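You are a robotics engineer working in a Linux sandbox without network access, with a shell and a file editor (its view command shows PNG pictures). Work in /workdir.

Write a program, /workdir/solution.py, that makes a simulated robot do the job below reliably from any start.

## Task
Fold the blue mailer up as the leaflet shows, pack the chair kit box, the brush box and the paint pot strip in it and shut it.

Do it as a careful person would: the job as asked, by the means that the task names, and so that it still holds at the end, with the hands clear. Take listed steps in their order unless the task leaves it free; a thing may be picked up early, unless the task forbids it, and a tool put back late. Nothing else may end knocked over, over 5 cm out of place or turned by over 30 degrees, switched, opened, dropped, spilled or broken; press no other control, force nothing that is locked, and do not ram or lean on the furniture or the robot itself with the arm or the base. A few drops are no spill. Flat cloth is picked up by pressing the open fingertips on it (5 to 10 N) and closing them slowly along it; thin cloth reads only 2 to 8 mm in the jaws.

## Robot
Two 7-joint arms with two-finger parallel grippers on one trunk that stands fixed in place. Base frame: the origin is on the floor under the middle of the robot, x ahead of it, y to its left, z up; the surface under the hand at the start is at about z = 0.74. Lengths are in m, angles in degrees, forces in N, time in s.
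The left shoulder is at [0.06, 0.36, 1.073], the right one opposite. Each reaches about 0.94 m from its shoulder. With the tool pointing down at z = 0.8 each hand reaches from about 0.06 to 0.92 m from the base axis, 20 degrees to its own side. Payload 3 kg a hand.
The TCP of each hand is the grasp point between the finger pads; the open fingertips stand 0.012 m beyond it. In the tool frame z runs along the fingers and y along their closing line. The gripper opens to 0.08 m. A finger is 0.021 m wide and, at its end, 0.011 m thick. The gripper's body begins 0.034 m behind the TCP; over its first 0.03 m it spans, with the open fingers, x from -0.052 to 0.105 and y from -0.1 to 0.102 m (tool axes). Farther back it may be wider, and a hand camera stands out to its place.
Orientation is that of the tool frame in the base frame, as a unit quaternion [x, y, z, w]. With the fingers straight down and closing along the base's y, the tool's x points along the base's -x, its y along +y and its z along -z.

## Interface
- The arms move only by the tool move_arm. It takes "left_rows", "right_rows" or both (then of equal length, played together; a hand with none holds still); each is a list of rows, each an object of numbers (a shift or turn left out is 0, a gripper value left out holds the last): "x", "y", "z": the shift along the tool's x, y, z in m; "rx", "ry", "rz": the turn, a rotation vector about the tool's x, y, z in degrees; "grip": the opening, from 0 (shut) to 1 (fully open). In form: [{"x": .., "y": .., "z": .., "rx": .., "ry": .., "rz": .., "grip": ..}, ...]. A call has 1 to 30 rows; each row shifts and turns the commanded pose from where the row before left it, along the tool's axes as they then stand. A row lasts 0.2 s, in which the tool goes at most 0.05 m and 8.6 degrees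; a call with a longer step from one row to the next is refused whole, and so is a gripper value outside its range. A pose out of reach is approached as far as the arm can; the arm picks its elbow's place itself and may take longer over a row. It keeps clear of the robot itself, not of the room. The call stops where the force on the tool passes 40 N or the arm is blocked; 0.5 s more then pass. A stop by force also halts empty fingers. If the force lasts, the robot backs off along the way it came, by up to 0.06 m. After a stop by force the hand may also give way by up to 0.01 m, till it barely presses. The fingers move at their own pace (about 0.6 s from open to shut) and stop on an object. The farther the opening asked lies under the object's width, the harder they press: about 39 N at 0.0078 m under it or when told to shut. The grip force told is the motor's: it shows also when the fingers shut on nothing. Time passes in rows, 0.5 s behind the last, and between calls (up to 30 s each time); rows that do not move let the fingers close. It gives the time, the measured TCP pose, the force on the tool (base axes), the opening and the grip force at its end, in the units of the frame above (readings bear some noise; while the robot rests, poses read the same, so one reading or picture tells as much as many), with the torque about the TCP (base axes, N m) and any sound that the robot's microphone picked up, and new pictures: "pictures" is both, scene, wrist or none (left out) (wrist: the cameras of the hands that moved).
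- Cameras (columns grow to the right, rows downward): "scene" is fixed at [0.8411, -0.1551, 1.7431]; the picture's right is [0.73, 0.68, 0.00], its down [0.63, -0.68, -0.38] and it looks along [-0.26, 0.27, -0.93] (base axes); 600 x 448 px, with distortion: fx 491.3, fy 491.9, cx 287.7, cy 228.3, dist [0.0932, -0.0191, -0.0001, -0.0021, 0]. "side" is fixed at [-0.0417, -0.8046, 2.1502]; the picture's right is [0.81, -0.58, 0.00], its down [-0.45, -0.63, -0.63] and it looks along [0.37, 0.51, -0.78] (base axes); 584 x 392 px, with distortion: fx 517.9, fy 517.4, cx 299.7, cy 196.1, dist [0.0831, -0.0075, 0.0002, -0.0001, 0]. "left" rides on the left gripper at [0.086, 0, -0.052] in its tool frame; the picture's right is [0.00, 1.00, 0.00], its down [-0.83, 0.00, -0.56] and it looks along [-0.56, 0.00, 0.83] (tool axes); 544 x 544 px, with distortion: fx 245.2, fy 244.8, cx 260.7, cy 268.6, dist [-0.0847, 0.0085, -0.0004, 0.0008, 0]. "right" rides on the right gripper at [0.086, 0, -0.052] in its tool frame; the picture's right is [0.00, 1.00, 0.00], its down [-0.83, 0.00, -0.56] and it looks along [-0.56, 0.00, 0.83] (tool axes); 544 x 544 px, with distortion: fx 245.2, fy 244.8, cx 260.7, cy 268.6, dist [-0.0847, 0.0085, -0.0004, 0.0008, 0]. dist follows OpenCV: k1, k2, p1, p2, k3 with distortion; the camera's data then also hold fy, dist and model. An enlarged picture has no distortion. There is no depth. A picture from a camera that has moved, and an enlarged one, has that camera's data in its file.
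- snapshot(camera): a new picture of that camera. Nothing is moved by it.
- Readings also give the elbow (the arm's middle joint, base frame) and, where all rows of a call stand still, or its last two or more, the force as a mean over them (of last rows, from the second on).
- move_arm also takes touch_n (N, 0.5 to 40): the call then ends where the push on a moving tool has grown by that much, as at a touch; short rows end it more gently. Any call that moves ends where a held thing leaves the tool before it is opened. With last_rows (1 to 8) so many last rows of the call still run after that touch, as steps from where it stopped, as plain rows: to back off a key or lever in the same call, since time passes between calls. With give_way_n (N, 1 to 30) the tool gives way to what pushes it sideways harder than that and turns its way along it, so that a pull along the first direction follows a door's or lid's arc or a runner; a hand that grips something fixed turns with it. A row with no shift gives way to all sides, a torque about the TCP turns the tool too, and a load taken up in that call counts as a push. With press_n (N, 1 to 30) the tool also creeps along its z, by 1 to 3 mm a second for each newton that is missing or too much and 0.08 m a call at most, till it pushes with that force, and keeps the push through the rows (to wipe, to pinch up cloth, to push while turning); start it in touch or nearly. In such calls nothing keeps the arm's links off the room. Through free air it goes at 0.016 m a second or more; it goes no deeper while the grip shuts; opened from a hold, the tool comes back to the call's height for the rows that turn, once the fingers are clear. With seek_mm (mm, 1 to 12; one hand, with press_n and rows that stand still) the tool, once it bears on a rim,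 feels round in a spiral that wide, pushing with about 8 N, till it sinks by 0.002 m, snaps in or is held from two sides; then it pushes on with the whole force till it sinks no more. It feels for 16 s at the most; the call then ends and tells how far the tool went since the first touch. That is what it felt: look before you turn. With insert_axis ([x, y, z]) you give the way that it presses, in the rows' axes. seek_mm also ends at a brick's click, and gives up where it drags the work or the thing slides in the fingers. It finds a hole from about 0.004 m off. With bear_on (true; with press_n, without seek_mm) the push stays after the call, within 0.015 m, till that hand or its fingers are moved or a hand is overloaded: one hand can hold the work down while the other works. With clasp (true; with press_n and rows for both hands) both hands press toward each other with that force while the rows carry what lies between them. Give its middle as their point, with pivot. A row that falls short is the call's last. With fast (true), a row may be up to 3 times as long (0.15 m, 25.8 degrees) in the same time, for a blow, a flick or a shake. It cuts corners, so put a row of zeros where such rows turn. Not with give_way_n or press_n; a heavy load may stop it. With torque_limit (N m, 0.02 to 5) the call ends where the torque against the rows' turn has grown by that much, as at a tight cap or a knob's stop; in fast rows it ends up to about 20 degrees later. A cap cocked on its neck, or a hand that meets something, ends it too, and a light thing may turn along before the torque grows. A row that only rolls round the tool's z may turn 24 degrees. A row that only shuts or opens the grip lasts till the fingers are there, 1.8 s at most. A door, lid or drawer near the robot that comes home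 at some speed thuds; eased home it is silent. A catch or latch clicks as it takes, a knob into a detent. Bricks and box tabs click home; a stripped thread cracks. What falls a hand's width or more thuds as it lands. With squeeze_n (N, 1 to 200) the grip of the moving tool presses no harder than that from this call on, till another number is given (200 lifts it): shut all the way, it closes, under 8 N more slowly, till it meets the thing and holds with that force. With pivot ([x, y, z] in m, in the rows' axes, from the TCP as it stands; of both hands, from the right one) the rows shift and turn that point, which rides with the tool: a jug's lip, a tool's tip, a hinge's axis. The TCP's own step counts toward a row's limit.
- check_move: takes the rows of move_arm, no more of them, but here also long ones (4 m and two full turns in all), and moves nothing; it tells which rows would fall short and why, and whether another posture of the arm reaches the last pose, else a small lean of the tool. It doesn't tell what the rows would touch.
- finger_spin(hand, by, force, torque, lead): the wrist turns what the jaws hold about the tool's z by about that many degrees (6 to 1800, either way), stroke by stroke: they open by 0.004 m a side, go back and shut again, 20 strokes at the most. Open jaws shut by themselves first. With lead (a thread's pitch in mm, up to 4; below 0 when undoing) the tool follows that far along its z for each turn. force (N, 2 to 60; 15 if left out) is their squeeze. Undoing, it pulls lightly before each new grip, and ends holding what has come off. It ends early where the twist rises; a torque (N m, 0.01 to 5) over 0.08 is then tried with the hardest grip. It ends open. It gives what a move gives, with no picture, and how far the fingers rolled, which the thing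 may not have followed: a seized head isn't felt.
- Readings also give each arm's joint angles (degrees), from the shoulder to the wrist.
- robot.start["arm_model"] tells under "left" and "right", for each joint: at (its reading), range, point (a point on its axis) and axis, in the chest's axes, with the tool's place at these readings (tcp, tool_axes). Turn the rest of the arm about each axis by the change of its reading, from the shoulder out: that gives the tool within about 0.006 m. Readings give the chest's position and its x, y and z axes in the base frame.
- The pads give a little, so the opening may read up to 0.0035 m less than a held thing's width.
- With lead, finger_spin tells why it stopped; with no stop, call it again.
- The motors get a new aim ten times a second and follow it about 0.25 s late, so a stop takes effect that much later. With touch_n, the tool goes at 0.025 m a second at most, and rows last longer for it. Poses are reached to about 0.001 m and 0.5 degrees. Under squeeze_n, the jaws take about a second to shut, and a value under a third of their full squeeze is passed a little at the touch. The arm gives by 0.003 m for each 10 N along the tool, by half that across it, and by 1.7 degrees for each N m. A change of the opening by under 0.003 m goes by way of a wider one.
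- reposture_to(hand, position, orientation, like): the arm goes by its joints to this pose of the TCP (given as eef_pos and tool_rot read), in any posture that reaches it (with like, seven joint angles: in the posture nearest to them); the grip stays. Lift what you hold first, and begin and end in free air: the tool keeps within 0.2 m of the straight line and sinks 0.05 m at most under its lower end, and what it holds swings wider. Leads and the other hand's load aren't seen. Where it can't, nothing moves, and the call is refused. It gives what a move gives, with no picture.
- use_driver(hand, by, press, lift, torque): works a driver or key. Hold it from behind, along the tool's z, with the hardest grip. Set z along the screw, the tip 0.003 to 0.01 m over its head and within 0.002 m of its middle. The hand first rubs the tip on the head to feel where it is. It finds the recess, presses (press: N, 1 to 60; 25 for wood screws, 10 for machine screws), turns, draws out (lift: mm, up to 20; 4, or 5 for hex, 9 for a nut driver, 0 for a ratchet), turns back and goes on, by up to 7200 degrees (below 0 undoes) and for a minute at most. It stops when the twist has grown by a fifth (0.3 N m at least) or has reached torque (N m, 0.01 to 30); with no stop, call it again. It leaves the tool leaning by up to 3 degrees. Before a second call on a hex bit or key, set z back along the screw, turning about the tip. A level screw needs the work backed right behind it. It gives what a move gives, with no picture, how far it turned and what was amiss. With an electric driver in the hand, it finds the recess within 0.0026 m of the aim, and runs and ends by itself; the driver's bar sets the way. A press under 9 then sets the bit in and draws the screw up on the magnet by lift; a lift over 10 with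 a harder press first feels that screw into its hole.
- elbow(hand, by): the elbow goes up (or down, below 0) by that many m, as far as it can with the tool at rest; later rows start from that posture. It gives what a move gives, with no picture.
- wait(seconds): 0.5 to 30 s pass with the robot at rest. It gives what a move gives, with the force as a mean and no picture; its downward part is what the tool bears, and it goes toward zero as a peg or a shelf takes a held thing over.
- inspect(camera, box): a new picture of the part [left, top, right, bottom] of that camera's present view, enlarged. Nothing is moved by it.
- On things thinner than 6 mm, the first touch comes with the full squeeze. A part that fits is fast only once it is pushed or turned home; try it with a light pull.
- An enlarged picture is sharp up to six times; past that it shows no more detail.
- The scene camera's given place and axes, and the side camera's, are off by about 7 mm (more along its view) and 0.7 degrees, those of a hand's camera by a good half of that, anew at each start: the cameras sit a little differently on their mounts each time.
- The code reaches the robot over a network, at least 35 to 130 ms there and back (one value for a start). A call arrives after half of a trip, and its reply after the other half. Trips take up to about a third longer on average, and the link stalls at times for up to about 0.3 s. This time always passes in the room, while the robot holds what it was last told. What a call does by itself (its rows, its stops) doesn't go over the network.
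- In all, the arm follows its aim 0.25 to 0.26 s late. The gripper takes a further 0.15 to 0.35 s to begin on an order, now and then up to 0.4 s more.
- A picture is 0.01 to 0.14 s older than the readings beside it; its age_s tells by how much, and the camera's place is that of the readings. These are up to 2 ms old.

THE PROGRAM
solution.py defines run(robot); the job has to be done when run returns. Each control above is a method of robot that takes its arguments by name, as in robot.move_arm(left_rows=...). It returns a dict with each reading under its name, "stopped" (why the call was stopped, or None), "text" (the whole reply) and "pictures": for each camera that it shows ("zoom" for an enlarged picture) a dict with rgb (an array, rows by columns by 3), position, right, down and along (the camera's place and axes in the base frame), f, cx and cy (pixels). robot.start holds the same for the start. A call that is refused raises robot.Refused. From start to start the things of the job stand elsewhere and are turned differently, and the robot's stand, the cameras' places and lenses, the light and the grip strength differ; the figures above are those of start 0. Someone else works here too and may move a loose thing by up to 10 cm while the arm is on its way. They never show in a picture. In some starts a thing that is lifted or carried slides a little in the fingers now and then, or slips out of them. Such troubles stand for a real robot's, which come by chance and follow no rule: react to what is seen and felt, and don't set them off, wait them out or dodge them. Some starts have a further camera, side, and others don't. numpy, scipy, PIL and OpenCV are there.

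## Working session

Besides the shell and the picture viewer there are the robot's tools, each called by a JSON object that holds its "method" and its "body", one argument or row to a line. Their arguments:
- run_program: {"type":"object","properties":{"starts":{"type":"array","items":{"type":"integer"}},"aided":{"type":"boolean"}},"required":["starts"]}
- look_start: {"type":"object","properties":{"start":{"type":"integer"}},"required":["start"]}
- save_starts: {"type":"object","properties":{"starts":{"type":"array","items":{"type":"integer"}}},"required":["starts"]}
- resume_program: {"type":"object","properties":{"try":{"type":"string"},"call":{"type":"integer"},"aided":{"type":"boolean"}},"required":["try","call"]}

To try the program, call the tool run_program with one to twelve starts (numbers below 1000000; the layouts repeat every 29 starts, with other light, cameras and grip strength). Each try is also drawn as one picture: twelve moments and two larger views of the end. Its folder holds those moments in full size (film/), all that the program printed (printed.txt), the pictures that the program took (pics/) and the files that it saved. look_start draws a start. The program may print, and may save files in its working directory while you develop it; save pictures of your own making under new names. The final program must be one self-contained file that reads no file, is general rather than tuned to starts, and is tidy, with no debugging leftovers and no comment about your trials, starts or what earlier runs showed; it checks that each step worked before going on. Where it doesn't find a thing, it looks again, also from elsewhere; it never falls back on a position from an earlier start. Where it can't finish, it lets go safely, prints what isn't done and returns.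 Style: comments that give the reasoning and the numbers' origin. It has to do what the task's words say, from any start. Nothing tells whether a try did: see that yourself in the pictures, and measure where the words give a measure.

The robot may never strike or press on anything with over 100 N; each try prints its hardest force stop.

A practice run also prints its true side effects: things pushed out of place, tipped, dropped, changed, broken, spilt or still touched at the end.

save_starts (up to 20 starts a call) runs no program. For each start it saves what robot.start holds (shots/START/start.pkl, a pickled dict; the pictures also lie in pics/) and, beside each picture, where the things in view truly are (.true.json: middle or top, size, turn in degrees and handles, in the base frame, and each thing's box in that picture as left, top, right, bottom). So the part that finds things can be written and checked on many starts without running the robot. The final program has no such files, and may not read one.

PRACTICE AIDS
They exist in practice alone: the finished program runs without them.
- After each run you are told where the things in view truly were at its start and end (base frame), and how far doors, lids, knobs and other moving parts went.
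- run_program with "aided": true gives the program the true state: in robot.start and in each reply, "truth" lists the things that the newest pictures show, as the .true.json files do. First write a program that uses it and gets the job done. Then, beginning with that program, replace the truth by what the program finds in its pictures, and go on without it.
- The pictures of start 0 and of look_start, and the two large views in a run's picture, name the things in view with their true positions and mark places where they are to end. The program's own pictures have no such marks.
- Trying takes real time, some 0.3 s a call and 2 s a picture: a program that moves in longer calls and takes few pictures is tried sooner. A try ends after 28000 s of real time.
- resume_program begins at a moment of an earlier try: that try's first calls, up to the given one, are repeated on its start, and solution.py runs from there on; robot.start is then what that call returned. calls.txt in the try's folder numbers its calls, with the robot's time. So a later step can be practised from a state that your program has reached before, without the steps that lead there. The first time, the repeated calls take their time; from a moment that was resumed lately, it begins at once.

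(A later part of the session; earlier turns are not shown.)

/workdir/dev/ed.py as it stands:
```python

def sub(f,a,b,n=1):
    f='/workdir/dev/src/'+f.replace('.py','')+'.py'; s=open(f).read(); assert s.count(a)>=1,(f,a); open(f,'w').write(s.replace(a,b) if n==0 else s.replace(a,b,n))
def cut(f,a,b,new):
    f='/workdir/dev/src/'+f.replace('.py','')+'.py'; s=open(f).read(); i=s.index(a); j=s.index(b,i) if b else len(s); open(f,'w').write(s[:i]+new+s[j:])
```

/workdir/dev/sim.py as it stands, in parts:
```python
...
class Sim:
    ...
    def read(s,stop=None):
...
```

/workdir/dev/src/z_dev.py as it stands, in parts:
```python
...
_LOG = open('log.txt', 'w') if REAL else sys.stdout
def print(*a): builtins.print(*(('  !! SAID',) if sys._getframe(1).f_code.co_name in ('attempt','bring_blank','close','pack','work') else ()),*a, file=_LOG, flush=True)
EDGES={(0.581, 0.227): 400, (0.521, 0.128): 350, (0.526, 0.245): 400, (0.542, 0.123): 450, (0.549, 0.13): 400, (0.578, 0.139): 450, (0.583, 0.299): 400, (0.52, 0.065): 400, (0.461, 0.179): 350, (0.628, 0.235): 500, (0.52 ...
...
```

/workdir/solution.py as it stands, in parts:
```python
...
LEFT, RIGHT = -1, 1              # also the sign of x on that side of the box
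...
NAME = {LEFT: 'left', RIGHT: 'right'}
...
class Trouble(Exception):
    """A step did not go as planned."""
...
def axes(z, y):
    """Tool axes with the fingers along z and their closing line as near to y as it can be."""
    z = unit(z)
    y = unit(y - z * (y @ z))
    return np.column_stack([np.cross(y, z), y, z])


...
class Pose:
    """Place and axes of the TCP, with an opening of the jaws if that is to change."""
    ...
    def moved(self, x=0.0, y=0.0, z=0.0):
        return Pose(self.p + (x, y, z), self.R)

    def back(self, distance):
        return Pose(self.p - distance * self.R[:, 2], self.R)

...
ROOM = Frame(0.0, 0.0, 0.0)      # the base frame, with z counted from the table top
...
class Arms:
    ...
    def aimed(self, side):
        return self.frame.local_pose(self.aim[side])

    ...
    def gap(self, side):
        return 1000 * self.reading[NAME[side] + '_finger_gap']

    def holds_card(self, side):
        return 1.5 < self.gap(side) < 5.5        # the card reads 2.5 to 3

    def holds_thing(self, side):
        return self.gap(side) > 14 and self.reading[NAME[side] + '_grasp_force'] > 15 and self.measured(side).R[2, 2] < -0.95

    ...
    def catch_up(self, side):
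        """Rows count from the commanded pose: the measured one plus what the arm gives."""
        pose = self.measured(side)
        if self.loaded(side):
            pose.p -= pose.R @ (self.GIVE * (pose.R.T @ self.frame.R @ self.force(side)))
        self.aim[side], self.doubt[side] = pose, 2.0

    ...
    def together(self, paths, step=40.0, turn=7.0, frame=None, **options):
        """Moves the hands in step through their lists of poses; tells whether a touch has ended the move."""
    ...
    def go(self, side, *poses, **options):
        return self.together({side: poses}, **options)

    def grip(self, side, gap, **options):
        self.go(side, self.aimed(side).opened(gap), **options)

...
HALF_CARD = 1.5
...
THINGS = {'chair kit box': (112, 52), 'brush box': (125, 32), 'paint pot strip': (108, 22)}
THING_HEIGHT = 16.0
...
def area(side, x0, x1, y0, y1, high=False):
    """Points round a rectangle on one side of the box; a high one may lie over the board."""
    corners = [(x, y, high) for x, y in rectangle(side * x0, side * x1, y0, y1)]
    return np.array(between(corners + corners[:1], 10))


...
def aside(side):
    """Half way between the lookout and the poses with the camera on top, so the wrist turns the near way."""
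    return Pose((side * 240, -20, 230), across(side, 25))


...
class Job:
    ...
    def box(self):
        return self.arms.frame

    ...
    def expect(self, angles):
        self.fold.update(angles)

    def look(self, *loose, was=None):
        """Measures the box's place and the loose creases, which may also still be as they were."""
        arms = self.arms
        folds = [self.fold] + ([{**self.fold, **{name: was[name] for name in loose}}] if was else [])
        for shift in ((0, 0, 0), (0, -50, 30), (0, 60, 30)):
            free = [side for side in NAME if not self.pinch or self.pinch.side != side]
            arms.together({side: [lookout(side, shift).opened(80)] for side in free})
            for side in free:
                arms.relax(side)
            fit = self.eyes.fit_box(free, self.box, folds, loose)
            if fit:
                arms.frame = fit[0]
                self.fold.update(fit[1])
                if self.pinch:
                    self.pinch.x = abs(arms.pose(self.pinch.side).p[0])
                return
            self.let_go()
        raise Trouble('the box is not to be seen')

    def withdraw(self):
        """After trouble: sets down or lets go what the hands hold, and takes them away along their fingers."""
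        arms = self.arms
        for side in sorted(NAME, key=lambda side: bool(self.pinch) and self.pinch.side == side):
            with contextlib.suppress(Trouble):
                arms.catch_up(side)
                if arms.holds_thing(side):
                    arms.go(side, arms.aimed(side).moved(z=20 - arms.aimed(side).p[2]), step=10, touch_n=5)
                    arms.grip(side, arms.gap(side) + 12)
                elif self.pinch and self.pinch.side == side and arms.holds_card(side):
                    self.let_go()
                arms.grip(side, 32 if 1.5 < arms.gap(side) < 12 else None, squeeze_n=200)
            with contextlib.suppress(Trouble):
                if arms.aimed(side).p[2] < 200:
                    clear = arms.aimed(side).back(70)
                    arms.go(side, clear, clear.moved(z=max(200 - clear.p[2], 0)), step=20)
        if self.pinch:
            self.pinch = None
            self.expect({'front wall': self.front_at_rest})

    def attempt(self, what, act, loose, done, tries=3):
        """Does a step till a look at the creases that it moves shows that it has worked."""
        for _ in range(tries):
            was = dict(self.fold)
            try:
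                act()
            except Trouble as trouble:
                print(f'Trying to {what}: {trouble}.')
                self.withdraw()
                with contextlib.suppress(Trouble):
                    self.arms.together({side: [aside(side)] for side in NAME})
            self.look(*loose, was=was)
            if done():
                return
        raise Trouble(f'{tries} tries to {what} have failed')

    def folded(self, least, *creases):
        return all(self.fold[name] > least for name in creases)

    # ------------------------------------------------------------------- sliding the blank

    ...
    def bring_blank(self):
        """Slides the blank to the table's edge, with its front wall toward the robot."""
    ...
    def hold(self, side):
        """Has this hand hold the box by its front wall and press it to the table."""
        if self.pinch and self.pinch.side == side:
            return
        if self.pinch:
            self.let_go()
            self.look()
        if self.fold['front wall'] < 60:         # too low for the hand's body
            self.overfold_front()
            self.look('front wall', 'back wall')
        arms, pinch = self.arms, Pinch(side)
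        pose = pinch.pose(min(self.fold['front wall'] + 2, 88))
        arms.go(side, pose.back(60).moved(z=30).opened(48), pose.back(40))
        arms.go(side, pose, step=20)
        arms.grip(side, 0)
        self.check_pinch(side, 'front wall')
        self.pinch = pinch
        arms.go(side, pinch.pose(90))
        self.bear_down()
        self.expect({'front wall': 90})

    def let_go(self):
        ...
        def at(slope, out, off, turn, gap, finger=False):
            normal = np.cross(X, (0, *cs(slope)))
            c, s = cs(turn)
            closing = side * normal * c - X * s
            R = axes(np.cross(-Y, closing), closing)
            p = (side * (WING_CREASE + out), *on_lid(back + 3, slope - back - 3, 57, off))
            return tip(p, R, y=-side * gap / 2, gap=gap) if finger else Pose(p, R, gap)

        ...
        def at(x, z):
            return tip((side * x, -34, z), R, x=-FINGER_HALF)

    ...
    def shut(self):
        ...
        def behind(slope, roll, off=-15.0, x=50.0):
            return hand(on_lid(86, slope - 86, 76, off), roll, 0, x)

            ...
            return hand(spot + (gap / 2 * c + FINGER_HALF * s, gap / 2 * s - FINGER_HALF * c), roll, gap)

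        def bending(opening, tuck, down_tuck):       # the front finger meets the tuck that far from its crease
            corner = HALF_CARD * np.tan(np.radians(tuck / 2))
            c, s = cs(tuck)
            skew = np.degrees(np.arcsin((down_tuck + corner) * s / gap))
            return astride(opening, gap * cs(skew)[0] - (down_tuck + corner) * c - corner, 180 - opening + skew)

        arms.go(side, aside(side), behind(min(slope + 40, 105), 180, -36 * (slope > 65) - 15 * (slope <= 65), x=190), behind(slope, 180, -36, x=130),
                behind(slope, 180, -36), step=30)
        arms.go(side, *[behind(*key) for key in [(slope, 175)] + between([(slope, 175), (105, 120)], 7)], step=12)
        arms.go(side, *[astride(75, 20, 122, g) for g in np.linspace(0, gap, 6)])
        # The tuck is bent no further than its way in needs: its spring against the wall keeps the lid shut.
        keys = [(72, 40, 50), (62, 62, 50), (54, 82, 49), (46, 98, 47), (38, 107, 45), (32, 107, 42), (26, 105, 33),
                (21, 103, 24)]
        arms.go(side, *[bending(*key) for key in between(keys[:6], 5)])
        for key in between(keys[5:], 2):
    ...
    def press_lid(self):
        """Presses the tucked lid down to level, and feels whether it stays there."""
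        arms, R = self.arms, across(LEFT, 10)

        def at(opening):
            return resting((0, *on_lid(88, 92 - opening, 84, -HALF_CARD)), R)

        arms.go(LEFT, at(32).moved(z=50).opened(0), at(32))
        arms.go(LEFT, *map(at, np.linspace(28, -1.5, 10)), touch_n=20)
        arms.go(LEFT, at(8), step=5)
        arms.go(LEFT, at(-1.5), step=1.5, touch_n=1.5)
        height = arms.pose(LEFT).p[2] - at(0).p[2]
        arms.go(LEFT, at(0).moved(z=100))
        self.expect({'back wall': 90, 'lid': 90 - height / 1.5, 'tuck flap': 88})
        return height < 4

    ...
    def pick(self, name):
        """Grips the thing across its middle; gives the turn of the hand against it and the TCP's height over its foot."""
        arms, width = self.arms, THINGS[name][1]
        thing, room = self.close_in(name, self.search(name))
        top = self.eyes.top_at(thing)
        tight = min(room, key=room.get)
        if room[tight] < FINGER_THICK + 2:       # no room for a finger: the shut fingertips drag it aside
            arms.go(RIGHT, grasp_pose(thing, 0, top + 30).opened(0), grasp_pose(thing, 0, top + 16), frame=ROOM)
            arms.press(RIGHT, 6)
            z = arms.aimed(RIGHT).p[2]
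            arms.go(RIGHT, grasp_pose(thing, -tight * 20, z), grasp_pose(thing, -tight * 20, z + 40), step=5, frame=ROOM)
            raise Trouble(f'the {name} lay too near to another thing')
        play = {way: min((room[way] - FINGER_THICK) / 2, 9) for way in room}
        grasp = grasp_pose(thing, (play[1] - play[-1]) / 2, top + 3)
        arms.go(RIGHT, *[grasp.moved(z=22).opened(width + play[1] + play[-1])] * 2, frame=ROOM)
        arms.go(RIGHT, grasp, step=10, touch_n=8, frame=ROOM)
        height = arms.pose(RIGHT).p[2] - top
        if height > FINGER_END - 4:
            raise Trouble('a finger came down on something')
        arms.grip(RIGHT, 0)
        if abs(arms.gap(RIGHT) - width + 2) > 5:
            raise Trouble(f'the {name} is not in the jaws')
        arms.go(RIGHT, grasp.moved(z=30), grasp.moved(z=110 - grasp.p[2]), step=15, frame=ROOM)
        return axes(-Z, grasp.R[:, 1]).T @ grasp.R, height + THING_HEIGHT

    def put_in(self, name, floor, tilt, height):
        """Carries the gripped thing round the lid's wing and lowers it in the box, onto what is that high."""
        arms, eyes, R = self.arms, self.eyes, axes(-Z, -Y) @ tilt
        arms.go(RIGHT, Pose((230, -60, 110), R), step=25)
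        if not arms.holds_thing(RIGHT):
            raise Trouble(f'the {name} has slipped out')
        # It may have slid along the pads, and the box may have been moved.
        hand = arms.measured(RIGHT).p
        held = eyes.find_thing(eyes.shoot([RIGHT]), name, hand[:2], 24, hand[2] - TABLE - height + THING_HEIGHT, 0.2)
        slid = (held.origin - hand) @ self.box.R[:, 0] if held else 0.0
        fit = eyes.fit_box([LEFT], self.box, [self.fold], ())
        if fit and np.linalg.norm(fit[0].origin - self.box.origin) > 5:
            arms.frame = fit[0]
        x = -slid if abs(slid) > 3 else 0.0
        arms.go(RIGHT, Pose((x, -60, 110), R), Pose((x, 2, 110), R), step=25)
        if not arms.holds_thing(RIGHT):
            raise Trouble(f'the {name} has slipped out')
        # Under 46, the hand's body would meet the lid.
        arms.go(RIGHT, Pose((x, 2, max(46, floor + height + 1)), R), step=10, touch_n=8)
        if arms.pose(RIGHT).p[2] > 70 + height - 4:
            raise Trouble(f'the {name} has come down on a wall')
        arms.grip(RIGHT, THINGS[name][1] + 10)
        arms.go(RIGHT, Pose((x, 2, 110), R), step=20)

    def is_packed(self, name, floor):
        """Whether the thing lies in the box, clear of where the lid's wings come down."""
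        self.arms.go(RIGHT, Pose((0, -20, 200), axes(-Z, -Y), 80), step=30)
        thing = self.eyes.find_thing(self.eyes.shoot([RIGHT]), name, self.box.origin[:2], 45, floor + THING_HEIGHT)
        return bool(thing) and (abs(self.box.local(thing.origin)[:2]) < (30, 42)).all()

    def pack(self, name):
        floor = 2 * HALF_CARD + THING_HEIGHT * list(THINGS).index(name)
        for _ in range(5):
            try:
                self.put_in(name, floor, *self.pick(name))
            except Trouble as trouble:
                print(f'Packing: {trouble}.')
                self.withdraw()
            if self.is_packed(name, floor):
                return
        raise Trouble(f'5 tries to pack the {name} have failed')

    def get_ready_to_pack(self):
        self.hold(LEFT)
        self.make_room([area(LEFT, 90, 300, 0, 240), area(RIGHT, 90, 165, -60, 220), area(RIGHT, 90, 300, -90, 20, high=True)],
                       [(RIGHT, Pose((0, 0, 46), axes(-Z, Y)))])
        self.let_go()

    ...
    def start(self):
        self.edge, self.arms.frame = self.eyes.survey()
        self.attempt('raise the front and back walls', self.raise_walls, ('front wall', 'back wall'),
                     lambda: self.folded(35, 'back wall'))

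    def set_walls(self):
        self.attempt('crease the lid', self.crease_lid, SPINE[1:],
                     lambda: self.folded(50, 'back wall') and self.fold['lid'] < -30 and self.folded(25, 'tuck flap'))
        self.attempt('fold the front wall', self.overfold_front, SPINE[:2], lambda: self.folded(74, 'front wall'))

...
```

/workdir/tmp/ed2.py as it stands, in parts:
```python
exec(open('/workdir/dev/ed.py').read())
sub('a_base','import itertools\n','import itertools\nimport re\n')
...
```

```bash
cd /workdir; cat > tmp/ed3.py <<'E'
exec(open('/workdir/dev/ed.py').read())
cut('e_job','    def withdraw(self):','    def folded(self','''    def withdraw(self):
        """After trouble: sets down or lets go what the hands hold, and takes them away along their fingers."""
        arms = self.arms
        for side in sorted(NAME, key=self.is_holder):
            arms.catch_up(side)
            with contextlib.suppress(Trouble):
                if arms.holds_thing(side):
                    arms.go(side, arms.aimed(side).moved(z=20 - arms.aimed(side).p[2]), step=10, touch_n=5)
                    arms.grip(side, arms.gap(side) + 12)
                elif self.is_holder(side) and arms.holds_card(side):
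                    self.let_go()
            with contextlib.suppress(Trouble):
                arms.grip(side, 32 if 1.5 < arms.gap(side) < 12 else None, squeeze_n=200)
                if arms.aimed(side).p[2] < 200:
                    clear = arms.aimed(side).back(70)
                    arms.go(side, clear, clear.moved(z=max(200 - clear.p[2], 0)), step=20)
        if self.pinch:
            self.pinch = None
            self.expect({'front wall': self.front_at_rest})

    def do(self, what, act, *loose):
        """Does a step as far as it goes, and then looks at the creases that it moves."""
        was = dict(self.fold)
        try:
            act()
        except Trouble as trouble:
            print(f'Trying to {what}: {trouble}.')
            self.withdraw()
            with contextlib.suppress(Trouble):
                self.arms.together({side: [aside(side)] for side in NAME})
        self.look(*loose, was=was)

    def attempt(self, what, act, loose, done):
        for _ in range(3):
            self.do(what, act, *loose)
            if done():
                return
        raise Trouble(f'three tries to {what} have failed')

    def is_holder(self, side):
        return self.pinch is not None and self.pinch.side == side

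''')
sub('e_job',"if was else [])","if was and loose else [])")
sub('e_job',"free = [side for side in NAME if not self.pinch or self.pinch.side != side]","free = [side for side in NAME if not self.is_holder(side)]")
sub('e_job',"        if self.pinch and self.pinch.side == side:\n            return","        if self.is_holder(side):\n            return")
sub('e_job','''        self.let_go()
        self.bring_blank()
        arms, pinch''','''        arms, pinch''')
cut('e_job',"        self.attempt('raise the front and back walls'","    def set_walls",'''        for _ in range(4):
            self.bring_blank()
            self.do('raise the front and back walls', self.raise_walls, 'front wall', 'back wall')
            if self.folded(35, 'back wall'):
                return
            self.let_go()
        raise Trouble('the back wall does not come up')

''')
sub('e_job',"behind(min(slope + 40, 105), 180, -36 * (slope > 65) - 15 * (slope <= 65), x=190)","behind(min(slope + 40, 105), 180, x=190)")
sub('e_job',"        arms.go(LEFT, at(8), step=5)\n        arms.go(LEFT, at(-1.5), step=1.5, touch_n=1.5)\n","        arms.go(LEFT, at(22), step=10)\n        arms.go(LEFT, *map(at, np.linspace(21, -1.5, 18)), touch_n=1.5)\n")
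sub('e_job',"gives the turn of the hand against it and the TCP's height over its foot.","gives the pose of that grip and the TCP's height over the thing's foot.")
sub('e_job',"grasp.moved(z=110 - grasp.p[2]), step=15, frame=ROOM)\n        return axes(-Z, grasp.R[:, 1]).T @ grasp.R, height + THING_HEIGHT","grasp.moved(z=115 - grasp.p[2]), step=15, frame=ROOM)\n        return grasp, height + THING_HEIGHT")
sub('e_job',"def put_in(self, name, floor, tilt, height):","def put_in(self, name, floor, grasp, height):")
sub('e_job',"axes(-Z, -Y) @ tilt\n        arms.go(RIGHT, Pose((230, -60, 110), R), step=25)","axes(-Z, -Y) @ axes(-Z, grasp.R[:, 1]).T @ grasp.R\n        arms.go(RIGHT, Pose((230, -25, 115), R), step=25)")
sub('e_job',"self.box.origin) > 5:","self.box.origin) > 7:")
sub('e_job',"Pose((x, -60, 110), R), Pose((x, 2, 110), R), step=25)","Pose((x, -25, 115), R), Pose((x, 2, 115), R), step=25)")
sub('e_job',"arms.go(RIGHT, Pose((x, 2, 110), R), step=20)","arms.go(RIGHT, Pose((x, 2, 115), R), step=20)")
cut('e_job',"        floor = 2 * HALF_CARD + THING_HEIGHT * list(THINGS).index(name)\n","            if self.is_packed(name, floor):",'''        arms, floor = self.arms, 2 * HALF_CARD + THING_HEIGHT * list(THINGS).index(name)
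        for _ in range(5):
            grasp = None
            try:
                grasp, height = self.pick(name)
                self.put_in(name, floor, grasp, height)
            except Trouble as trouble:
                print(f'Packing: {trouble}.')
                if grasp and arms.holds_thing(RIGHT):        # back to where it came from
                    arms.go(RIGHT, arms.aimed(RIGHT).moved(z=200 - arms.aimed(RIGHT).p[2]), step=20)
                    arms.go(RIGHT, grasp.moved(z=170), grasp.moved(z=20), step=20, frame=ROOM)
                self.withdraw()
''')
sub('e_job',"area(RIGHT, 90, 300, -90, 20, high=True)","area(RIGHT, 90, 300, -90, 75, high=True)")
E
python3 tmp/ed3.py; sed -i "s/in ('attempt','bring_blank'/in ('do','bring_blank'/" dev/src/z_dev.py
cat > dev/lint.py <<'E'
import ast,sys,builtins,re
src=open(sys.argv[1]).read(); t=ast.parse(src)
import symtable
top=symtable.symtable(src,'s','exec'); G={s.get_name() for s in top.get_symbols() if s.is_assigned() or s.is_imported() or s.is_namespace()}|set(dir(builtins))
def walk(tb):
    for s in tb.get_symbols():
        if s.is_global() and s.is_referenced() and s.get_name() not in G: print('undefined',tb.get_name(),s.get_name())
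        if len(sys.argv)>2 and tb.get_type()=='function' and s.is_local() and not s.is_referenced() and not s.is_parameter() and s.get_name()!='_' and not any(c.lookup(s.get_name()).is_free() for c in tb.get_children() if s.get_name() in c.get_identifiers()): print('unused',tb.get_name(),s.get_name())
    for c in tb.get_children(): walk(c)
walk(top)
attrs={n.name for n in ast.walk(t) if isinstance(n,ast.FunctionDef)}|{n.attr for n in ast.walk(t) if isinstance(n,ast.Attribute) and isinstance(n.ctx,ast.Store)}|{x.id for c in ast.walk(t) if isinstance(c,ast.ClassDef) for n in c.body if isinstance(n,ast.Assign) for x in ast.walk(n) if isinstance(x,ast.Name)}
for n in ast.walk(t):
    if isinstance(n,ast.Attribute) and (getattr(n.value,'id',None) in('self','arms','eyes') or getattr(n.value,'attr',None) in('arms','eyes')) and n.attr not in attrs: print('no attr',n.attr,n.lineno)
if len(sys.argv)>2:
    for name in {n.name for n in ast.walk(t) if isinstance(n,(ast.FunctionDef,ast.ClassDef))}|{s for s in G if s.isupper()}:
        if len(re.findall(r'\b'+name+r'\b',src))<2: print('never used',name)
E
sed -i 's#python3 -m pyflakes /workdir/solution.py 2>/dev/null | grep -v -E "redefinition|imported but"#python3 /workdir/dev/lint.py /workdir/solution.py#' dev/build; dev/build vision
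```

```text
(no output)
```

{"method": "run_program", "body": {
  "starts": [54,56,35,37,40,53],
  "aided": true
}}

```text
start 54: the program ran to its end; ended at 660 s after 332 calls; force stops 0; side effects: none; picture: runs/075_start54/film.png
truly, at the start (base frame, m): blue mailer middle [0.596, 0.073, 0.741], turned -99.0 degrees; chair kit box middle [0.525, -0.408, 0.76], turned -6.0 degrees; blue mailer inside top [0.6, 0.073, 0.743], turned -99.0 degrees; brush box middle [0.534, -0.324, 0.76], turned -6.0 degrees; paint pot strip middle [0.542, -0.249, 0.76], turned -6.0 degrees; blue mailer front wall middle [0.512, 0.086, 0.741], turned to 0.0 degrees (shut 90.0, open 0.0); blue mailer right front ear middle [0.497, -0.021, 0.741], turned to -0.0 degrees (shut 90.0, open 0.0); blue mailer right outer wall middle [0.578, -0.047, 0.741], turned to -0.0 degrees (shut 90.0, open 0.0); packing board middle [0.534, -0.324, 0.746], turned -6.0 degrees; blue mailer right wall top middle [0.572, -0.084, 0.741], turned to -0.0 degrees (shut 90.0, open 0.0); blue mailer left front ear middle [0.529, 0.192, 0.741], turned to -0.0 degrees (shut 90.0, open 0.0); blue mailer right inner wall middle [0.567, -0.119, 0.741], turned to -0.0 degrees (shut 90.0, open 0.0); blue mailer back wall middle [0.68, 0.061, 0.741], turned to -0.0 degrees (shut 90.0, open 0.0); blue mailer right back ear middle [0.662, -0.045, 0.741], turned to 0.0 degrees (shut 90.0, open 0.0); blue mailer left outer wall middle [0.614, 0.194, 0.741], turned to -0.0 degrees (shut 90.0, open 0.0); blue mailer left wall top middle [0.619, 0.231, 0.741], turned to -0.0 degrees (shut 90.0, open 0.0)
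truly, at the end (base frame, m): blue mailer middle [0.517, 0.12, 0.741], turned -90.0 degrees; chair kit box middle [0.52, 0.122, 0.751], turned 90.0 degrees; blue mailer inside top [0.521, 0.12, 0.743], turned -90.0 degrees; brush box middle [0.519, 0.121, 0.767], turned 91.0 degrees; paint pot strip middle [0.519, 0.119, 0.783], turned 90.0 degrees; blue mailer right wall top middle [0.517, 0.035, 0.808], turned to 94.2 degrees (shut 90.0, open 0.0); blue mailer left wall top middle [0.516, 0.205, 0.809], turned to 86.5 degrees (shut 90.0, open 0.0); blue mailer right lid wing middle [0.522, 0.044, 0.783], turned to 92.6 degrees (shut 90.0, open 0.0); blue mailer left lid wing middle [0.521, 0.195, 0.783], turned to 94.5 degrees (shut 90.0, open 0.0); blue mailer right outer wall middle [0.517, 0.031, 0.775], turned to 89.6 degrees (shut 90.0, open 0.0); blue mailer left outer wall middle [0.516, 0.209, 0.775], turned to 89.6 degrees (shut 90.0, open 0.0); blue mailer left inner wall middle [0.516, 0.201, 0.776], turned to 92.8 degrees (shut 90.0, open 0.0); blue mailer right front ear middle [0.488, 0.035, 0.774], turned to 89.4 degrees (shut 90.0, open 0.0); blue mailer right inner wall middle [0.517, 0.039, 0.775], turned to 85.1 degrees (shut 90.0, open 0.0); blue mailer left front ear middle [0.487, 0.205, 0.774], turned to 89.4 degrees (shut 90.0, open 0.0); blue mailer lid middle [0.52, 0.12, 0.807], turned to 93.0 degrees (shut 90.0, open 0.0)
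truly, parts that move: blue mailer front wall turns from 90 (shut) to 0 (open) degrees: 0 at the start, -14.6 to 147.5 on the way, 88.6 at the end; blue mailer right front ear turns from 90 (shut) to 0 (open) degrees: -0 at the start, -22.6 to 90.2 on the way, 89.4 at the end; blue mailer right outer wall turns from 90 (shut) to 0 (open) degrees: -0 at the start, -0 to 90.4 on the way, 89.6 at the end; blue mailer right wall top turns from 90 (shut) to 0 (open) degrees: -0 at the start, -13.9 to 94.3 on the way, 94.2 at the end; blue mailer left front ear turns from 90 (shut) to 0 (open) degrees: -0 at the start, -22.6 to 89.6 on the way, 89.4 at the end; blue mailer right inner wall turns from 90 (shut) to 0 (open) degrees: -0 at the start, -28.6 to 111.3 on the way, 85.1 at the end; blue mailer back wall turns from 90 (shut) to 0 (open) degrees: -0 at the start, -0 to 133.2 on the way, 88.2 at the end; blue mailer right back ear turns from 90 (shut) to 0 (open) degrees: 0 at the start, 0 to 90.3 on the way, 89.4 at the end

start 56: the program ran to its end; ended at 383 s after 213 calls; force stops 2, the hardest at 40 N; side effects: none; picture: runs/075_start56/film.png
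truly, at the start (base frame, m): blue mailer middle [0.776, 0.199, 0.741], turned 72.0 degrees; chair kit box middle [0.7, -0.176, 0.76], turned -119.0 degrees; blue mailer inside top [0.772, 0.2, 0.743], turned 72.0 degrees; brush box middle [0.774, -0.217, 0.76], turned -119.0 degrees; paint pot strip middle [0.84, -0.253, 0.76], turned -119.0 degrees; blue mailer left lid wing middle [0.584, 0.155, 0.741], turned to 0.0 degrees (shut 90.0, open 0.0); blue mailer lid middle [0.616, 0.252, 0.741], turned to -0.0 degrees (shut 90.0, open 0.0); blue mailer tuck flap middle [0.54, 0.277, 0.741], turned to -0.0 degrees (shut 90.0, open 0.0); blue mailer left back ear middle [0.663, 0.123, 0.741], turned to 0.0 degrees (shut 90.0, open 0.0); blue mailer back wall middle [0.695, 0.225, 0.741], turned to -0.0 degrees (shut 90.0, open 0.0); packing board middle [0.774, -0.217, 0.746], turned -119.0 degrees; blue mailer right lid wing middle [0.648, 0.348, 0.741], turned to 0.0 degrees (shut 90.0, open 0.0); blue mailer right back ear middle [0.73, 0.327, 0.741], turned to 0.0 degrees (shut 90.0, open 0.0); blue mailer left outer wall middle [0.737, 0.083, 0.741], turned to -0.0 degrees (shut 90.0, open 0.0); blue mailer left wall top middle [0.726, 0.048, 0.741], turned to -0.0 degrees (shut 90.0, open 0.0); blue mailer left inner wall middle [0.715, 0.014, 0.741], turned to -0.0 degrees (shut 90.0, open 0.0)
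truly, at the end (base frame, m): blue mailer middle [0.625, 0.133, 0.741], turned -90.0 degrees; chair kit box middle [0.7, -0.176, 0.76], turned -119.0 degrees; blue mailer inside top [0.629, 0.133, 0.743], turned -90.0 degrees; brush box middle [0.774, -0.217, 0.76], turned -119.0 degrees; paint pot strip middle [0.84, -0.253, 0.76], turned -119.0 degrees; blue mailer right lid wing middle [0.76, 0.031, 0.823], turned to 0.2 degrees (shut 90.0, open 0.0); blue mailer left lid wing middle [0.76, 0.234, 0.823], turned to 0.4 degrees (shut 90.0, open 0.0); blue mailer left front ear middle [0.567, 0.24, 0.773], turned to -7.2 degrees (shut 90.0, open 0.0); blue mailer right front ear middle [0.566, 0.025, 0.773], turned to -7.2 degrees (shut 90.0, open 0.0); blue mailer left back ear middle [0.7, 0.24, 0.764], turned to 0.2 degrees (shut 90.0, open 0.0); blue mailer right back ear middle [0.699, 0.025, 0.764], turned to 0.2 degrees (shut 90.0, open 0.0); blue mailer right wall top middle [0.625, -0.026, 0.742], turned to 0.3 degrees (shut 90.0, open 0.0); blue mailer left wall top middle [0.626, 0.292, 0.742], turned to 1.0 degrees (shut 90.0, open 0.0); blue mailer left outer wall middle [0.626, 0.255, 0.742], turned to 0.0 degrees (shut 90.0, open 0.0); blue mailer right outer wall middle [0.625, 0.011, 0.742], turned to 0.6 degrees (shut 90.0, open 0.0); blue mailer left inner wall middle [0.626, 0.328, 0.742], turned to 0.1 degrees (shut 90.0, open 0.0)
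truly, parts that move: blue mailer left lid wing turns from 90 (shut) to 0 (open) degrees: 0 at the start, 0 to 0.4 on the way, 0.4 at the end; blue mailer lid turns from 90 (shut) to 0 (open) degrees: -0 at the start, -5.1 to 0.3 on the way, -0.8 at the end; blue mailer tuck flap turns from 90 (shut) to 0 (open) degrees: -0 at the start, -18.8 to 0.4 on the way, -4.1 at the end; blue mailer left back ear turns from 90 (shut) to 0 (open) degrees: 0 at the start, 0 to 0.3 on the way, 0.2 at the end; blue mailer back wall turns from 90 (shut) to 0 (open) degrees: -0 at the start, -0 to 73 on the way, 44.7 at the end; blue mailer right lid wing turns from 90 (shut) to 0 (open) degrees: 0 at the start, 0 to 0.2 on the way, 0.2 at the end; blue mailer right back ear turns from 90 (shut) to 0 (open) degrees: 0 at the start, -0.1 to 0.2 on the way, 0.2 at the end; blue mailer left outer wall turns from 90 (shut) to 0 (open) degrees: -0 at the start, -0.1 to 0.3 on the way, 0 at the end

start 35: the program ran to its end; ended at 691 s after 352 calls; force stops 0; side effects: none; picture: runs/075_start35/film.png
truly, at the start (base frame, m): blue mailer middle [0.583, 0.299, 0.741], turned -120.0 degrees; chair kit box middle [0.639, -0.038, 0.76], turned 86.0 degrees; blue mailer inside top [0.587, 0.297, 0.743], turned -120.0 degrees; brush box middle [0.554, -0.032, 0.76], turned 86.0 degrees; paint pot strip middle [0.479, -0.026, 0.76], turned 86.0 degrees; blue mailer left front ear middle [0.566, 0.434, 0.741], turned to -0.0 degrees (shut 90.0, open 0.0); packing board middle [0.554, -0.032, 0.746], turned 86.0 degrees; blue mailer front wall middle [0.51, 0.342, 0.741], turned to 0.0 degrees (shut 90.0, open 0.0); blue mailer left outer wall middle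 [0.645, 0.404, 0.741], turned to -0.0 degrees (shut 90.0, open 0.0); blue mailer left wall top middle [0.664, 0.436, 0.741], turned to -0.0 degrees (shut 90.0, open 0.0); blue mailer left inner wall middle [0.682, 0.467, 0.741], turned to -0.0 degrees (shut 90.0, open 0.0); blue mailer right front ear middle [0.457, 0.248, 0.741], turned to -0.0 degrees (shut 90.0, open 0.0); blue mailer left back ear middle [0.71, 0.35, 0.741], turned to 0.0 degrees (shut 90.0, open 0.0); blue mailer back wall middle [0.657, 0.256, 0.741], turned to -0.0 degrees (shut 90.0, open 0.0); blue mailer right outer wall middle [0.522, 0.194, 0.741], turned to -0.0 degrees (shut 90.0, open 0.0); blue mailer right lid wing middle [0.677, 0.126, 0.741], turned to 0.0 degrees (shut 90.0, open 0.0)
truly, at the end (base frame, m): blue mailer middle [0.504, 0.232, 0.741], turned -89.0 degrees; chair kit box middle [0.508, 0.232, 0.751], turned 90.0 degrees; blue mailer inside top [0.508, 0.232, 0.743], turned -89.0 degrees; brush box middle [0.51, 0.234, 0.767], turned 90.0 degrees; paint pot strip middle [0.508, 0.233, 0.783], turned 90.0 degrees; blue mailer right wall top middle [0.505, 0.147, 0.808], turned to 94.0 degrees (shut 90.0, open 0.0); blue mailer left wall top middle [0.503, 0.317, 0.809], turned to 88.6 degrees (shut 90.0, open 0.0); blue mailer right lid wing middle [0.51, 0.156, 0.782], turned to 92.4 degrees (shut 90.0, open 0.0); blue mailer left lid wing middle [0.509, 0.307, 0.782], turned to 94.1 degrees (shut 90.0, open 0.0); blue mailer right outer wall middle [0.505, 0.144, 0.775], turned to 89.6 degrees (shut 90.0, open 0.0); blue mailer left outer wall middle [0.503, 0.321, 0.775], turned to 89.6 degrees (shut 90.0, open 0.0); blue mailer right inner wall middle [0.505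, 0.151, 0.775], turned to 85.4 degrees (shut 90.0, open 0.0); blue mailer right front ear middle [0.476, 0.147, 0.774], turned to 89.4 degrees (shut 90.0, open 0.0); blue mailer left inner wall middle [0.503, 0.314, 0.776], turned to 90.8 degrees (shut 90.0, open 0.0); blue mailer left front ear middle [0.474, 0.317, 0.774], turned to 89.4 degrees (shut 90.0, open 0.0); blue mailer lid middle [0.508, 0.232, 0.807], turned to 94.1 degrees (shut 90.0, open 0.0)
truly, parts that move: blue mailer left front ear turns from 90 (shut) to 0 (open) degrees: -0 at the start, -23.4 to 89.6 on the way, 89.4 at the end; blue mailer front wall turns from 90 (shut) to 0 (open) degrees: 0 at the start, -14.4 to 147.9 on the way, 89.6 at the end; blue mailer left outer wall turns from 90 (shut) to 0 (open) degrees: -0 at the start, -0.1 to 90.1 on the way, 89.6 at the end; blue mailer left wall top turns from 90 (shut) to 0 (open) degrees: -0 at the start, -0 to 90.5 on the way, 88.6 at the end; blue mailer left inner wall turns from 90 (shut) to 0 (open) degrees: -0 at the start, -0 to 110.6 on the way, 90.8 at the end; blue mailer right front ear turns from 90 (shut) to 0 (open) degrees: -0 at the start, -23.4 to 91 on the way, 89.4 at the end; blue mailer left back ear turns from 90 (shut) to 0 (open) degrees: 0 at the start, -0.4 to 89.6 on the way, 89.4 at the end; blue mailer back wall turns from 90 (shut) to 0 (open) degrees: -0 at the start, -0 to 134.7 on the way, 87.7 at the end

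start 37: the program ran to its end; ended at 689 s after 355 calls; force stops 0; side effects: none; picture: runs/075_start37/film.png
truly, at the start (base frame, m): blue mailer middle [0.461, 0.179, 0.741], turned -105.0 degrees; chair kit box middle [0.566, -0.146, 0.76], turned 142.0 degrees; blue mailer inside top [0.465, 0.178, 0.743], turned -105.0 degrees; brush box middle [0.514, -0.212, 0.76], turned 142.0 degrees; paint pot strip middle [0.467, -0.271, 0.76], turned 142.0 degrees; blue mailer left back ear middle [0.57, 0.261, 0.741], turned to 0.0 degrees (shut 90.0, open 0.0); blue mailer left lid wing middle [0.65, 0.233, 0.741], turned to 0.0 degrees (shut 90.0, open 0.0); packing board middle [0.514, -0.212, 0.746], turned 142.0 degrees; blue mailer left outer wall middle [0.493, 0.297, 0.741], turned to -0.0 degrees (shut 90.0, open 0.0); blue mailer left wall top middle [0.502, 0.332, 0.741], turned to -0.0 degrees (shut 90.0, open 0.0); blue mailer left inner wall middle [0.512, 0.367, 0.741], turned to -0.0 degrees (shut 90.0, open 0.0); blue mailer back wall middle [0.544, 0.157, 0.741], turned to -0.0 degrees (shut 90.0, open 0.0); blue mailer lid middle [0.624, 0.135, 0.741], turned to -0.0 degrees (shut 90.0, open 0.0); blue mailer left front ear middle [0.408, 0.304, 0.741], turned to -0.0 degrees (shut 90.0, open 0.0); blue mailer tuck flap middle [0.701, 0.115, 0.741], turned to -0.0 degrees (shut 90.0, open 0.0); blue mailer front wall middle [0.38, 0.201, 0.741], turned to 0.0 degrees (shut 90.0, open 0.0)
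truly, at the end (base frame, m): blue mailer middle [0.528, 0.11, 0.741], turned -90.0 degrees; chair kit box middle [0.533, 0.107, 0.751], turned -90.0 degrees; blue mailer inside top [0.532, 0.109, 0.743], turned -90.0 degrees; brush box middle [0.532, 0.108, 0.767], turned -90.0 degrees; paint pot strip middle [0.532, 0.108, 0.783], turned -90.0 degrees; blue mailer left wall top middle [0.529, 0.195, 0.809], turned to 87.5 degrees (shut 90.0, open 0.0); blue mailer right wall top middle [0.528, 0.024, 0.808], turned to 92.9 degrees (shut 90.0, open 0.0); blue mailer left lid wing middle [0.534, 0.185, 0.783], turned to 93.6 degrees (shut 90.0, open 0.0); blue mailer right lid wing middle [0.533, 0.034, 0.783], turned to 92.9 degrees (shut 90.0, open 0.0); blue mailer left front ear middle [0.497, 0.195, 0.776], turned to 89.4 degrees (shut 90.0, open 0.0); blue mailer left outer wall middle [0.529, 0.198, 0.775], turned to 89.6 degrees (shut 90.0, open 0.0); blue mailer left inner wall middle [0.529, 0.191, 0.776], turned to 91.8 degrees (shut 90.0, open 0.0); blue mailer right outer wall middle [0.528, 0.021, 0.775], turned to 89.6 degrees (shut 90.0, open 0.0); blue mailer right front ear middle [0.496, 0.025, 0.776], turned to 89.4 degrees (shut 90.0, open 0.0); blue mailer right inner wall middle [0.528, 0.028, 0.776], turned to 86.4 degrees (shut 90.0, open 0.0); blue mailer lid middle [0.532, 0.109, 0.807], turned to 93.3 degrees (shut 90.0, open 0.0)
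truly, parts that move: blue mailer left back ear turns from 90 (shut) to 0 (open) degrees: 0 at the start, -1.1 to 89.6 on the way, 89.4 at the end; blue mailer left lid wing turns from 90 (shut) to 0 (open) degrees: 0 at the start, -7.1 to 172 on the way, 93.6 at the end; blue mailer left outer wall turns from 90 (shut) to 0 (open) degrees: -0 at the start, -0.1 to 90.1 on the way, 89.6 at the end; blue mailer left wall top turns from 90 (shut) to 0 (open) degrees: -0 at the start, -0 to 88.9 on the way, 87.5 at the end; blue mailer left inner wall turns from 90 (shut) to 0 (open) degrees: -0 at the start, -0 to 110.7 on the way, 91.8 at the end; blue mailer back wall turns from 90 (shut) to 0 (open) degrees: -0 at the start, -0 to 135.4 on the way, 88.1 at the end; blue mailer lid turns from 90 (shut) to 0 (open) degrees: -0 at the start, -116.6 to 93.3 on the way, 93.3 at the end; blue mailer left front ear turns from 90 (shut) to 0 (open) degrees: -0 at the start, -24 to 89.6 on the way, 89.4 at the end

start 40: the program ran to its end; ended at 737 s after 378 calls; force stops 0; side effects: none; picture: runs/075_start40/film.png
truly, at the start (base frame, m): blue mailer middle [0.726, 0.341, 0.741], turned 142.0 degrees; chair kit box middle [0.662, -0.065, 0.76], turned -171.0 degrees; blue mailer inside top [0.723, 0.338, 0.743], turned 142.0 degrees; brush box middle [0.675, -0.149, 0.76], turned -171.0 degrees; paint pot strip middle [0.687, -0.223, 0.76], turned -171.0 degrees; packing board middle [0.675, -0.149, 0.746], turned -171.0 degrees; blue mailer right lid wing middle [0.542, 0.271, 0.741], turned to 0.0 degrees (shut 90.0, open 0.0); blue mailer right back ear middle [0.589, 0.341, 0.741], turned to 0.0 degrees (shut 90.0, open 0.0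); blue mailer tuck flap middle [0.573, 0.145, 0.741], turned to -0.0 degrees (shut 90.0, open 0.0); blue mailer lid middle [0.622, 0.208, 0.741], turned to -0.0 degrees (shut 90.0, open 0.0); blue mailer back wall middle [0.673, 0.274, 0.741], turned to -0.0 degrees (shut 90.0, open 0.0); blue mailer right wall top middle [0.6, 0.439, 0.741], turned to -0.0 degrees (shut 90.0, open 0.0); blue mailer right inner wall middle [0.572, 0.461, 0.741], turned to -0.0 degrees (shut 90.0, open 0.0); blue mailer right outer wall middle [0.629, 0.416, 0.741], turned to -0.0 degrees (shut 90.0, open 0.0); blue mailer left lid wing middle [0.703, 0.146, 0.741], turned to 0.0 degrees (shut 90.0, open 0.0)
truly, at the end (base frame, m): blue mailer middle [0.558, 0.168, 0.741], turned -90.0 degrees; chair kit box middle [0.562, 0.169, 0.751], turned -90.0 degrees; blue mailer inside top [0.562, 0.168, 0.743], turned -90.0 degrees; brush box middle [0.56, 0.168, 0.767], turned -90.0 degrees; paint pot strip middle [0.56, 0.169, 0.783], turned -90.0 degrees; blue mailer left wall top middle [0.558, 0.254, 0.809], turned to 85.4 degrees (shut 90.0, open 0.0); blue mailer right wall top middle [0.558, 0.083, 0.808], turned to 93.1 degrees (shut 90.0, open 0.0); blue mailer right lid wing middle [0.566, 0.093, 0.783], turned to 92.7 degrees (shut 90.0, open 0.0); blue mailer left lid wing middle [0.566, 0.244, 0.783], turned to 93.6 degrees (shut 90.0, open 0.0); blue mailer right outer wall middle [0.558, 0.08, 0.775], turned to 89.6 degrees (shut 90.0, open 0.0); blue mailer left outer wall middle [0.558, 0.257, 0.775], turned to 89.6 degrees (shut 90.0, open 0.0); blue mailer left inner wall middle [0.558, 0.25, 0.776], turned to 93.9 degrees (shut 90.0, open 0.0); blue mailer right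 inner wall middle [0.558, 0.087, 0.776], turned to 86.3 degrees (shut 90.0, open 0.0); blue mailer right front ear middle [0.528, 0.083, 0.774], turned to 89.4 degrees (shut 90.0, open 0.0); blue mailer left front ear middle [0.528, 0.254, 0.774], turned to 89.4 degrees (shut 90.0, open 0.0); blue mailer lid middle [0.565, 0.168, 0.807], turned to 96.1 degrees (shut 90.0, open 0.0)
truly, parts that move: blue mailer right lid wing turns from 90 (shut) to 0 (open) degrees: 0 at the start, -1.5 to 172 on the way, 92.7 at the end; blue mailer right back ear turns from 90 (shut) to 0 (open) degrees: 0 at the start, -1.4 to 90.2 on the way, 89.4 at the end; blue mailer tuck flap turns from 90 (shut) to 0 (open) degrees: -0 at the start, -23.3 to 111.4 on the way, 82.9 at the end; blue mailer lid turns from 90 (shut) to 0 (open) degrees: -0 at the start, -117.8 to 96.2 on the way, 96.1 at the end; blue mailer back wall turns from 90 (shut) to 0 (open) degrees: -0 at the start, -0 to 135.7 on the way, 84.8 at the end; blue mailer right wall top turns from 90 (shut) to 0 (open) degrees: -0 at the start, -0 to 93.1 on the way, 93.1 at the end; blue mailer right inner wall turns from 90 (shut) to 0 (open) degrees: -0 at the start, -0 to 109.5 on the way, 86.3 at the end; blue mailer right outer wall turns from 90 (shut) to 0 (open) degrees: -0 at the start, -0.1 to 90.4 on the way, 89.6 at the end

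start 53: the program ran to its end; ended at 753 s after 388 calls; force stops 0; side effects: none; picture: runs/075_start53/film.png
truly, at the start (base frame, m): blue mailer middle [0.649, 0.098, 0.741], turned 44.0 degrees; chair kit box middle [0.598, -0.403, 0.76], turned -9.0 degrees; blue mailer inside top [0.647, 0.1, 0.743], turned 44.0 degrees; brush box middle [0.611, -0.319, 0.76], turned -9.0 degrees; paint pot strip middle [0.623, -0.245, 0.76], turned -9.0 degrees; blue mailer left back ear middle [0.514, 0.083, 0.741], turned to 0.0 degrees (shut 90.0, open 0.0); blue mailer back wall middle [0.59, 0.159, 0.741], turned to -0.0 degrees (shut 90.0, open 0.0); blue mailer left outer wall middle [0.561, 0.013, 0.741], turned to -0.0 degrees (shut 90.0, open 0.0); blue mailer left lid wing middle [0.46, 0.148, 0.741], turned to 0.0 degrees (shut 90.0, open 0.0); blue mailer left wall top middle [0.535, -0.012, 0.741], turned to -0.0 degrees (shut 90.0, open 0.0); blue mailer lid middle [0.533, 0.219, 0.741], turned to -0.0 degrees (shut 90.0, open 0.0); blue mailer left inner wall middle [0.509, -0.037, 0.741], turned to -0.0 degrees (shut 90.0, open 0.0); blue mailer left front ear middle [0.63, -0.037, 0.741], turned to -0.0 degrees (shut 90.0, open 0.0); blue mailer front wall middle [0.708, 0.037, 0.741], turned to 0.0 degrees (shut 90.0, open 0.0); packing board middle [0.611, -0.319, 0.746], turned -9.0 degrees; blue mailer right back ear middle [0.669, 0.232, 0.741], turned to 0.0 degrees (shut 90.0, open 0.0)
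truly, at the end (base frame, m): blue mailer middle [0.499, 0.133, 0.741], turned -89.0 degrees; chair kit box middle [0.504, 0.131, 0.751], turned 91.0 degrees; blue mailer inside top [0.503, 0.133, 0.743], turned -89.0 degrees; brush box middle [0.503, 0.132, 0.767], turned 91.0 degrees; paint pot strip middle [0.503, 0.13, 0.783], turned 91.0 degrees; blue mailer left wall top middle [0.498, 0.218, 0.809], turned to 86.4 degrees (shut 90.0, open 0.0); blue mailer right wall top middle [0.501, 0.048, 0.809], turned to 88.1 degrees (shut 90.0, open 0.0); blue mailer left lid wing middle [0.508, 0.209, 0.783], turned to 93.8 degrees (shut 90.0, open 0.0); blue mailer right lid wing middle [0.51, 0.057, 0.783], turned to 92.5 degrees (shut 90.0, open 0.0); blue mailer right outer wall middle [0.501, 0.045, 0.775], turned to 89.6 degrees (shut 90.0, open 0.0); blue mailer left outer wall middle [0.498, 0.222, 0.775], turned to 89.6 degrees (shut 90.0, open 0.0); blue mailer left inner wall middle [0.498, 0.215, 0.776], turned to 92.9 degrees (shut 90.0, open 0.0); blue mailer right inner wall middle [0.501, 0.052, 0.776], turned to 91.3 degrees (shut 90.0, open 0.0); blue mailer left front ear middle [0.468, 0.218, 0.774], turned to 89.4 degrees (shut 90.0, open 0.0); blue mailer right front ear middle [0.471, 0.048, 0.774], turned to 89.4 degrees (shut 90.0, open 0.0); blue mailer lid middle [0.508, 0.133, 0.807], turned to 97.2 degrees (shut 90.0, open 0.0)
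truly, parts that move: blue mailer left back ear turns from 90 (shut) to 0 (open) degrees: 0 at the start, -0.6 to 89.6 on the way, 89.4 at the end; blue mailer back wall turns from 90 (shut) to 0 (open) degrees: -0 at the start, -0.1 to 135 on the way, 83.7 at the end; blue mailer left outer wall turns from 90 (shut) to 0 (open) degrees: -0 at the start, -0.2 to 90.1 on the way, 89.6 at the end; blue mailer left lid wing turns from 90 (shut) to 0 (open) degrees: 0 at the start, -7.5 to 172 on the way, 93.8 at the end; blue mailer left wall top turns from 90 (shut) to 0 (open) degrees: -0 at the start, -0 to 89.3 on the way, 86.4 at the end; blue mailer lid turns from 90 (shut) to 0 (open) degrees: -0 at the start, -118.6 to 97.2 on the way, 97.2 at the end; blue mailer left inner wall turns from 90 (shut) to 0 (open) degrees: -0 at the start, -0 to 109.6 on the way, 92.9 at the end; blue mailer left front ear turns from 90 (shut) to 0 (open) degrees: -0 at the start, -21.2 to 89.6 on the way, 89.4 at the end
```

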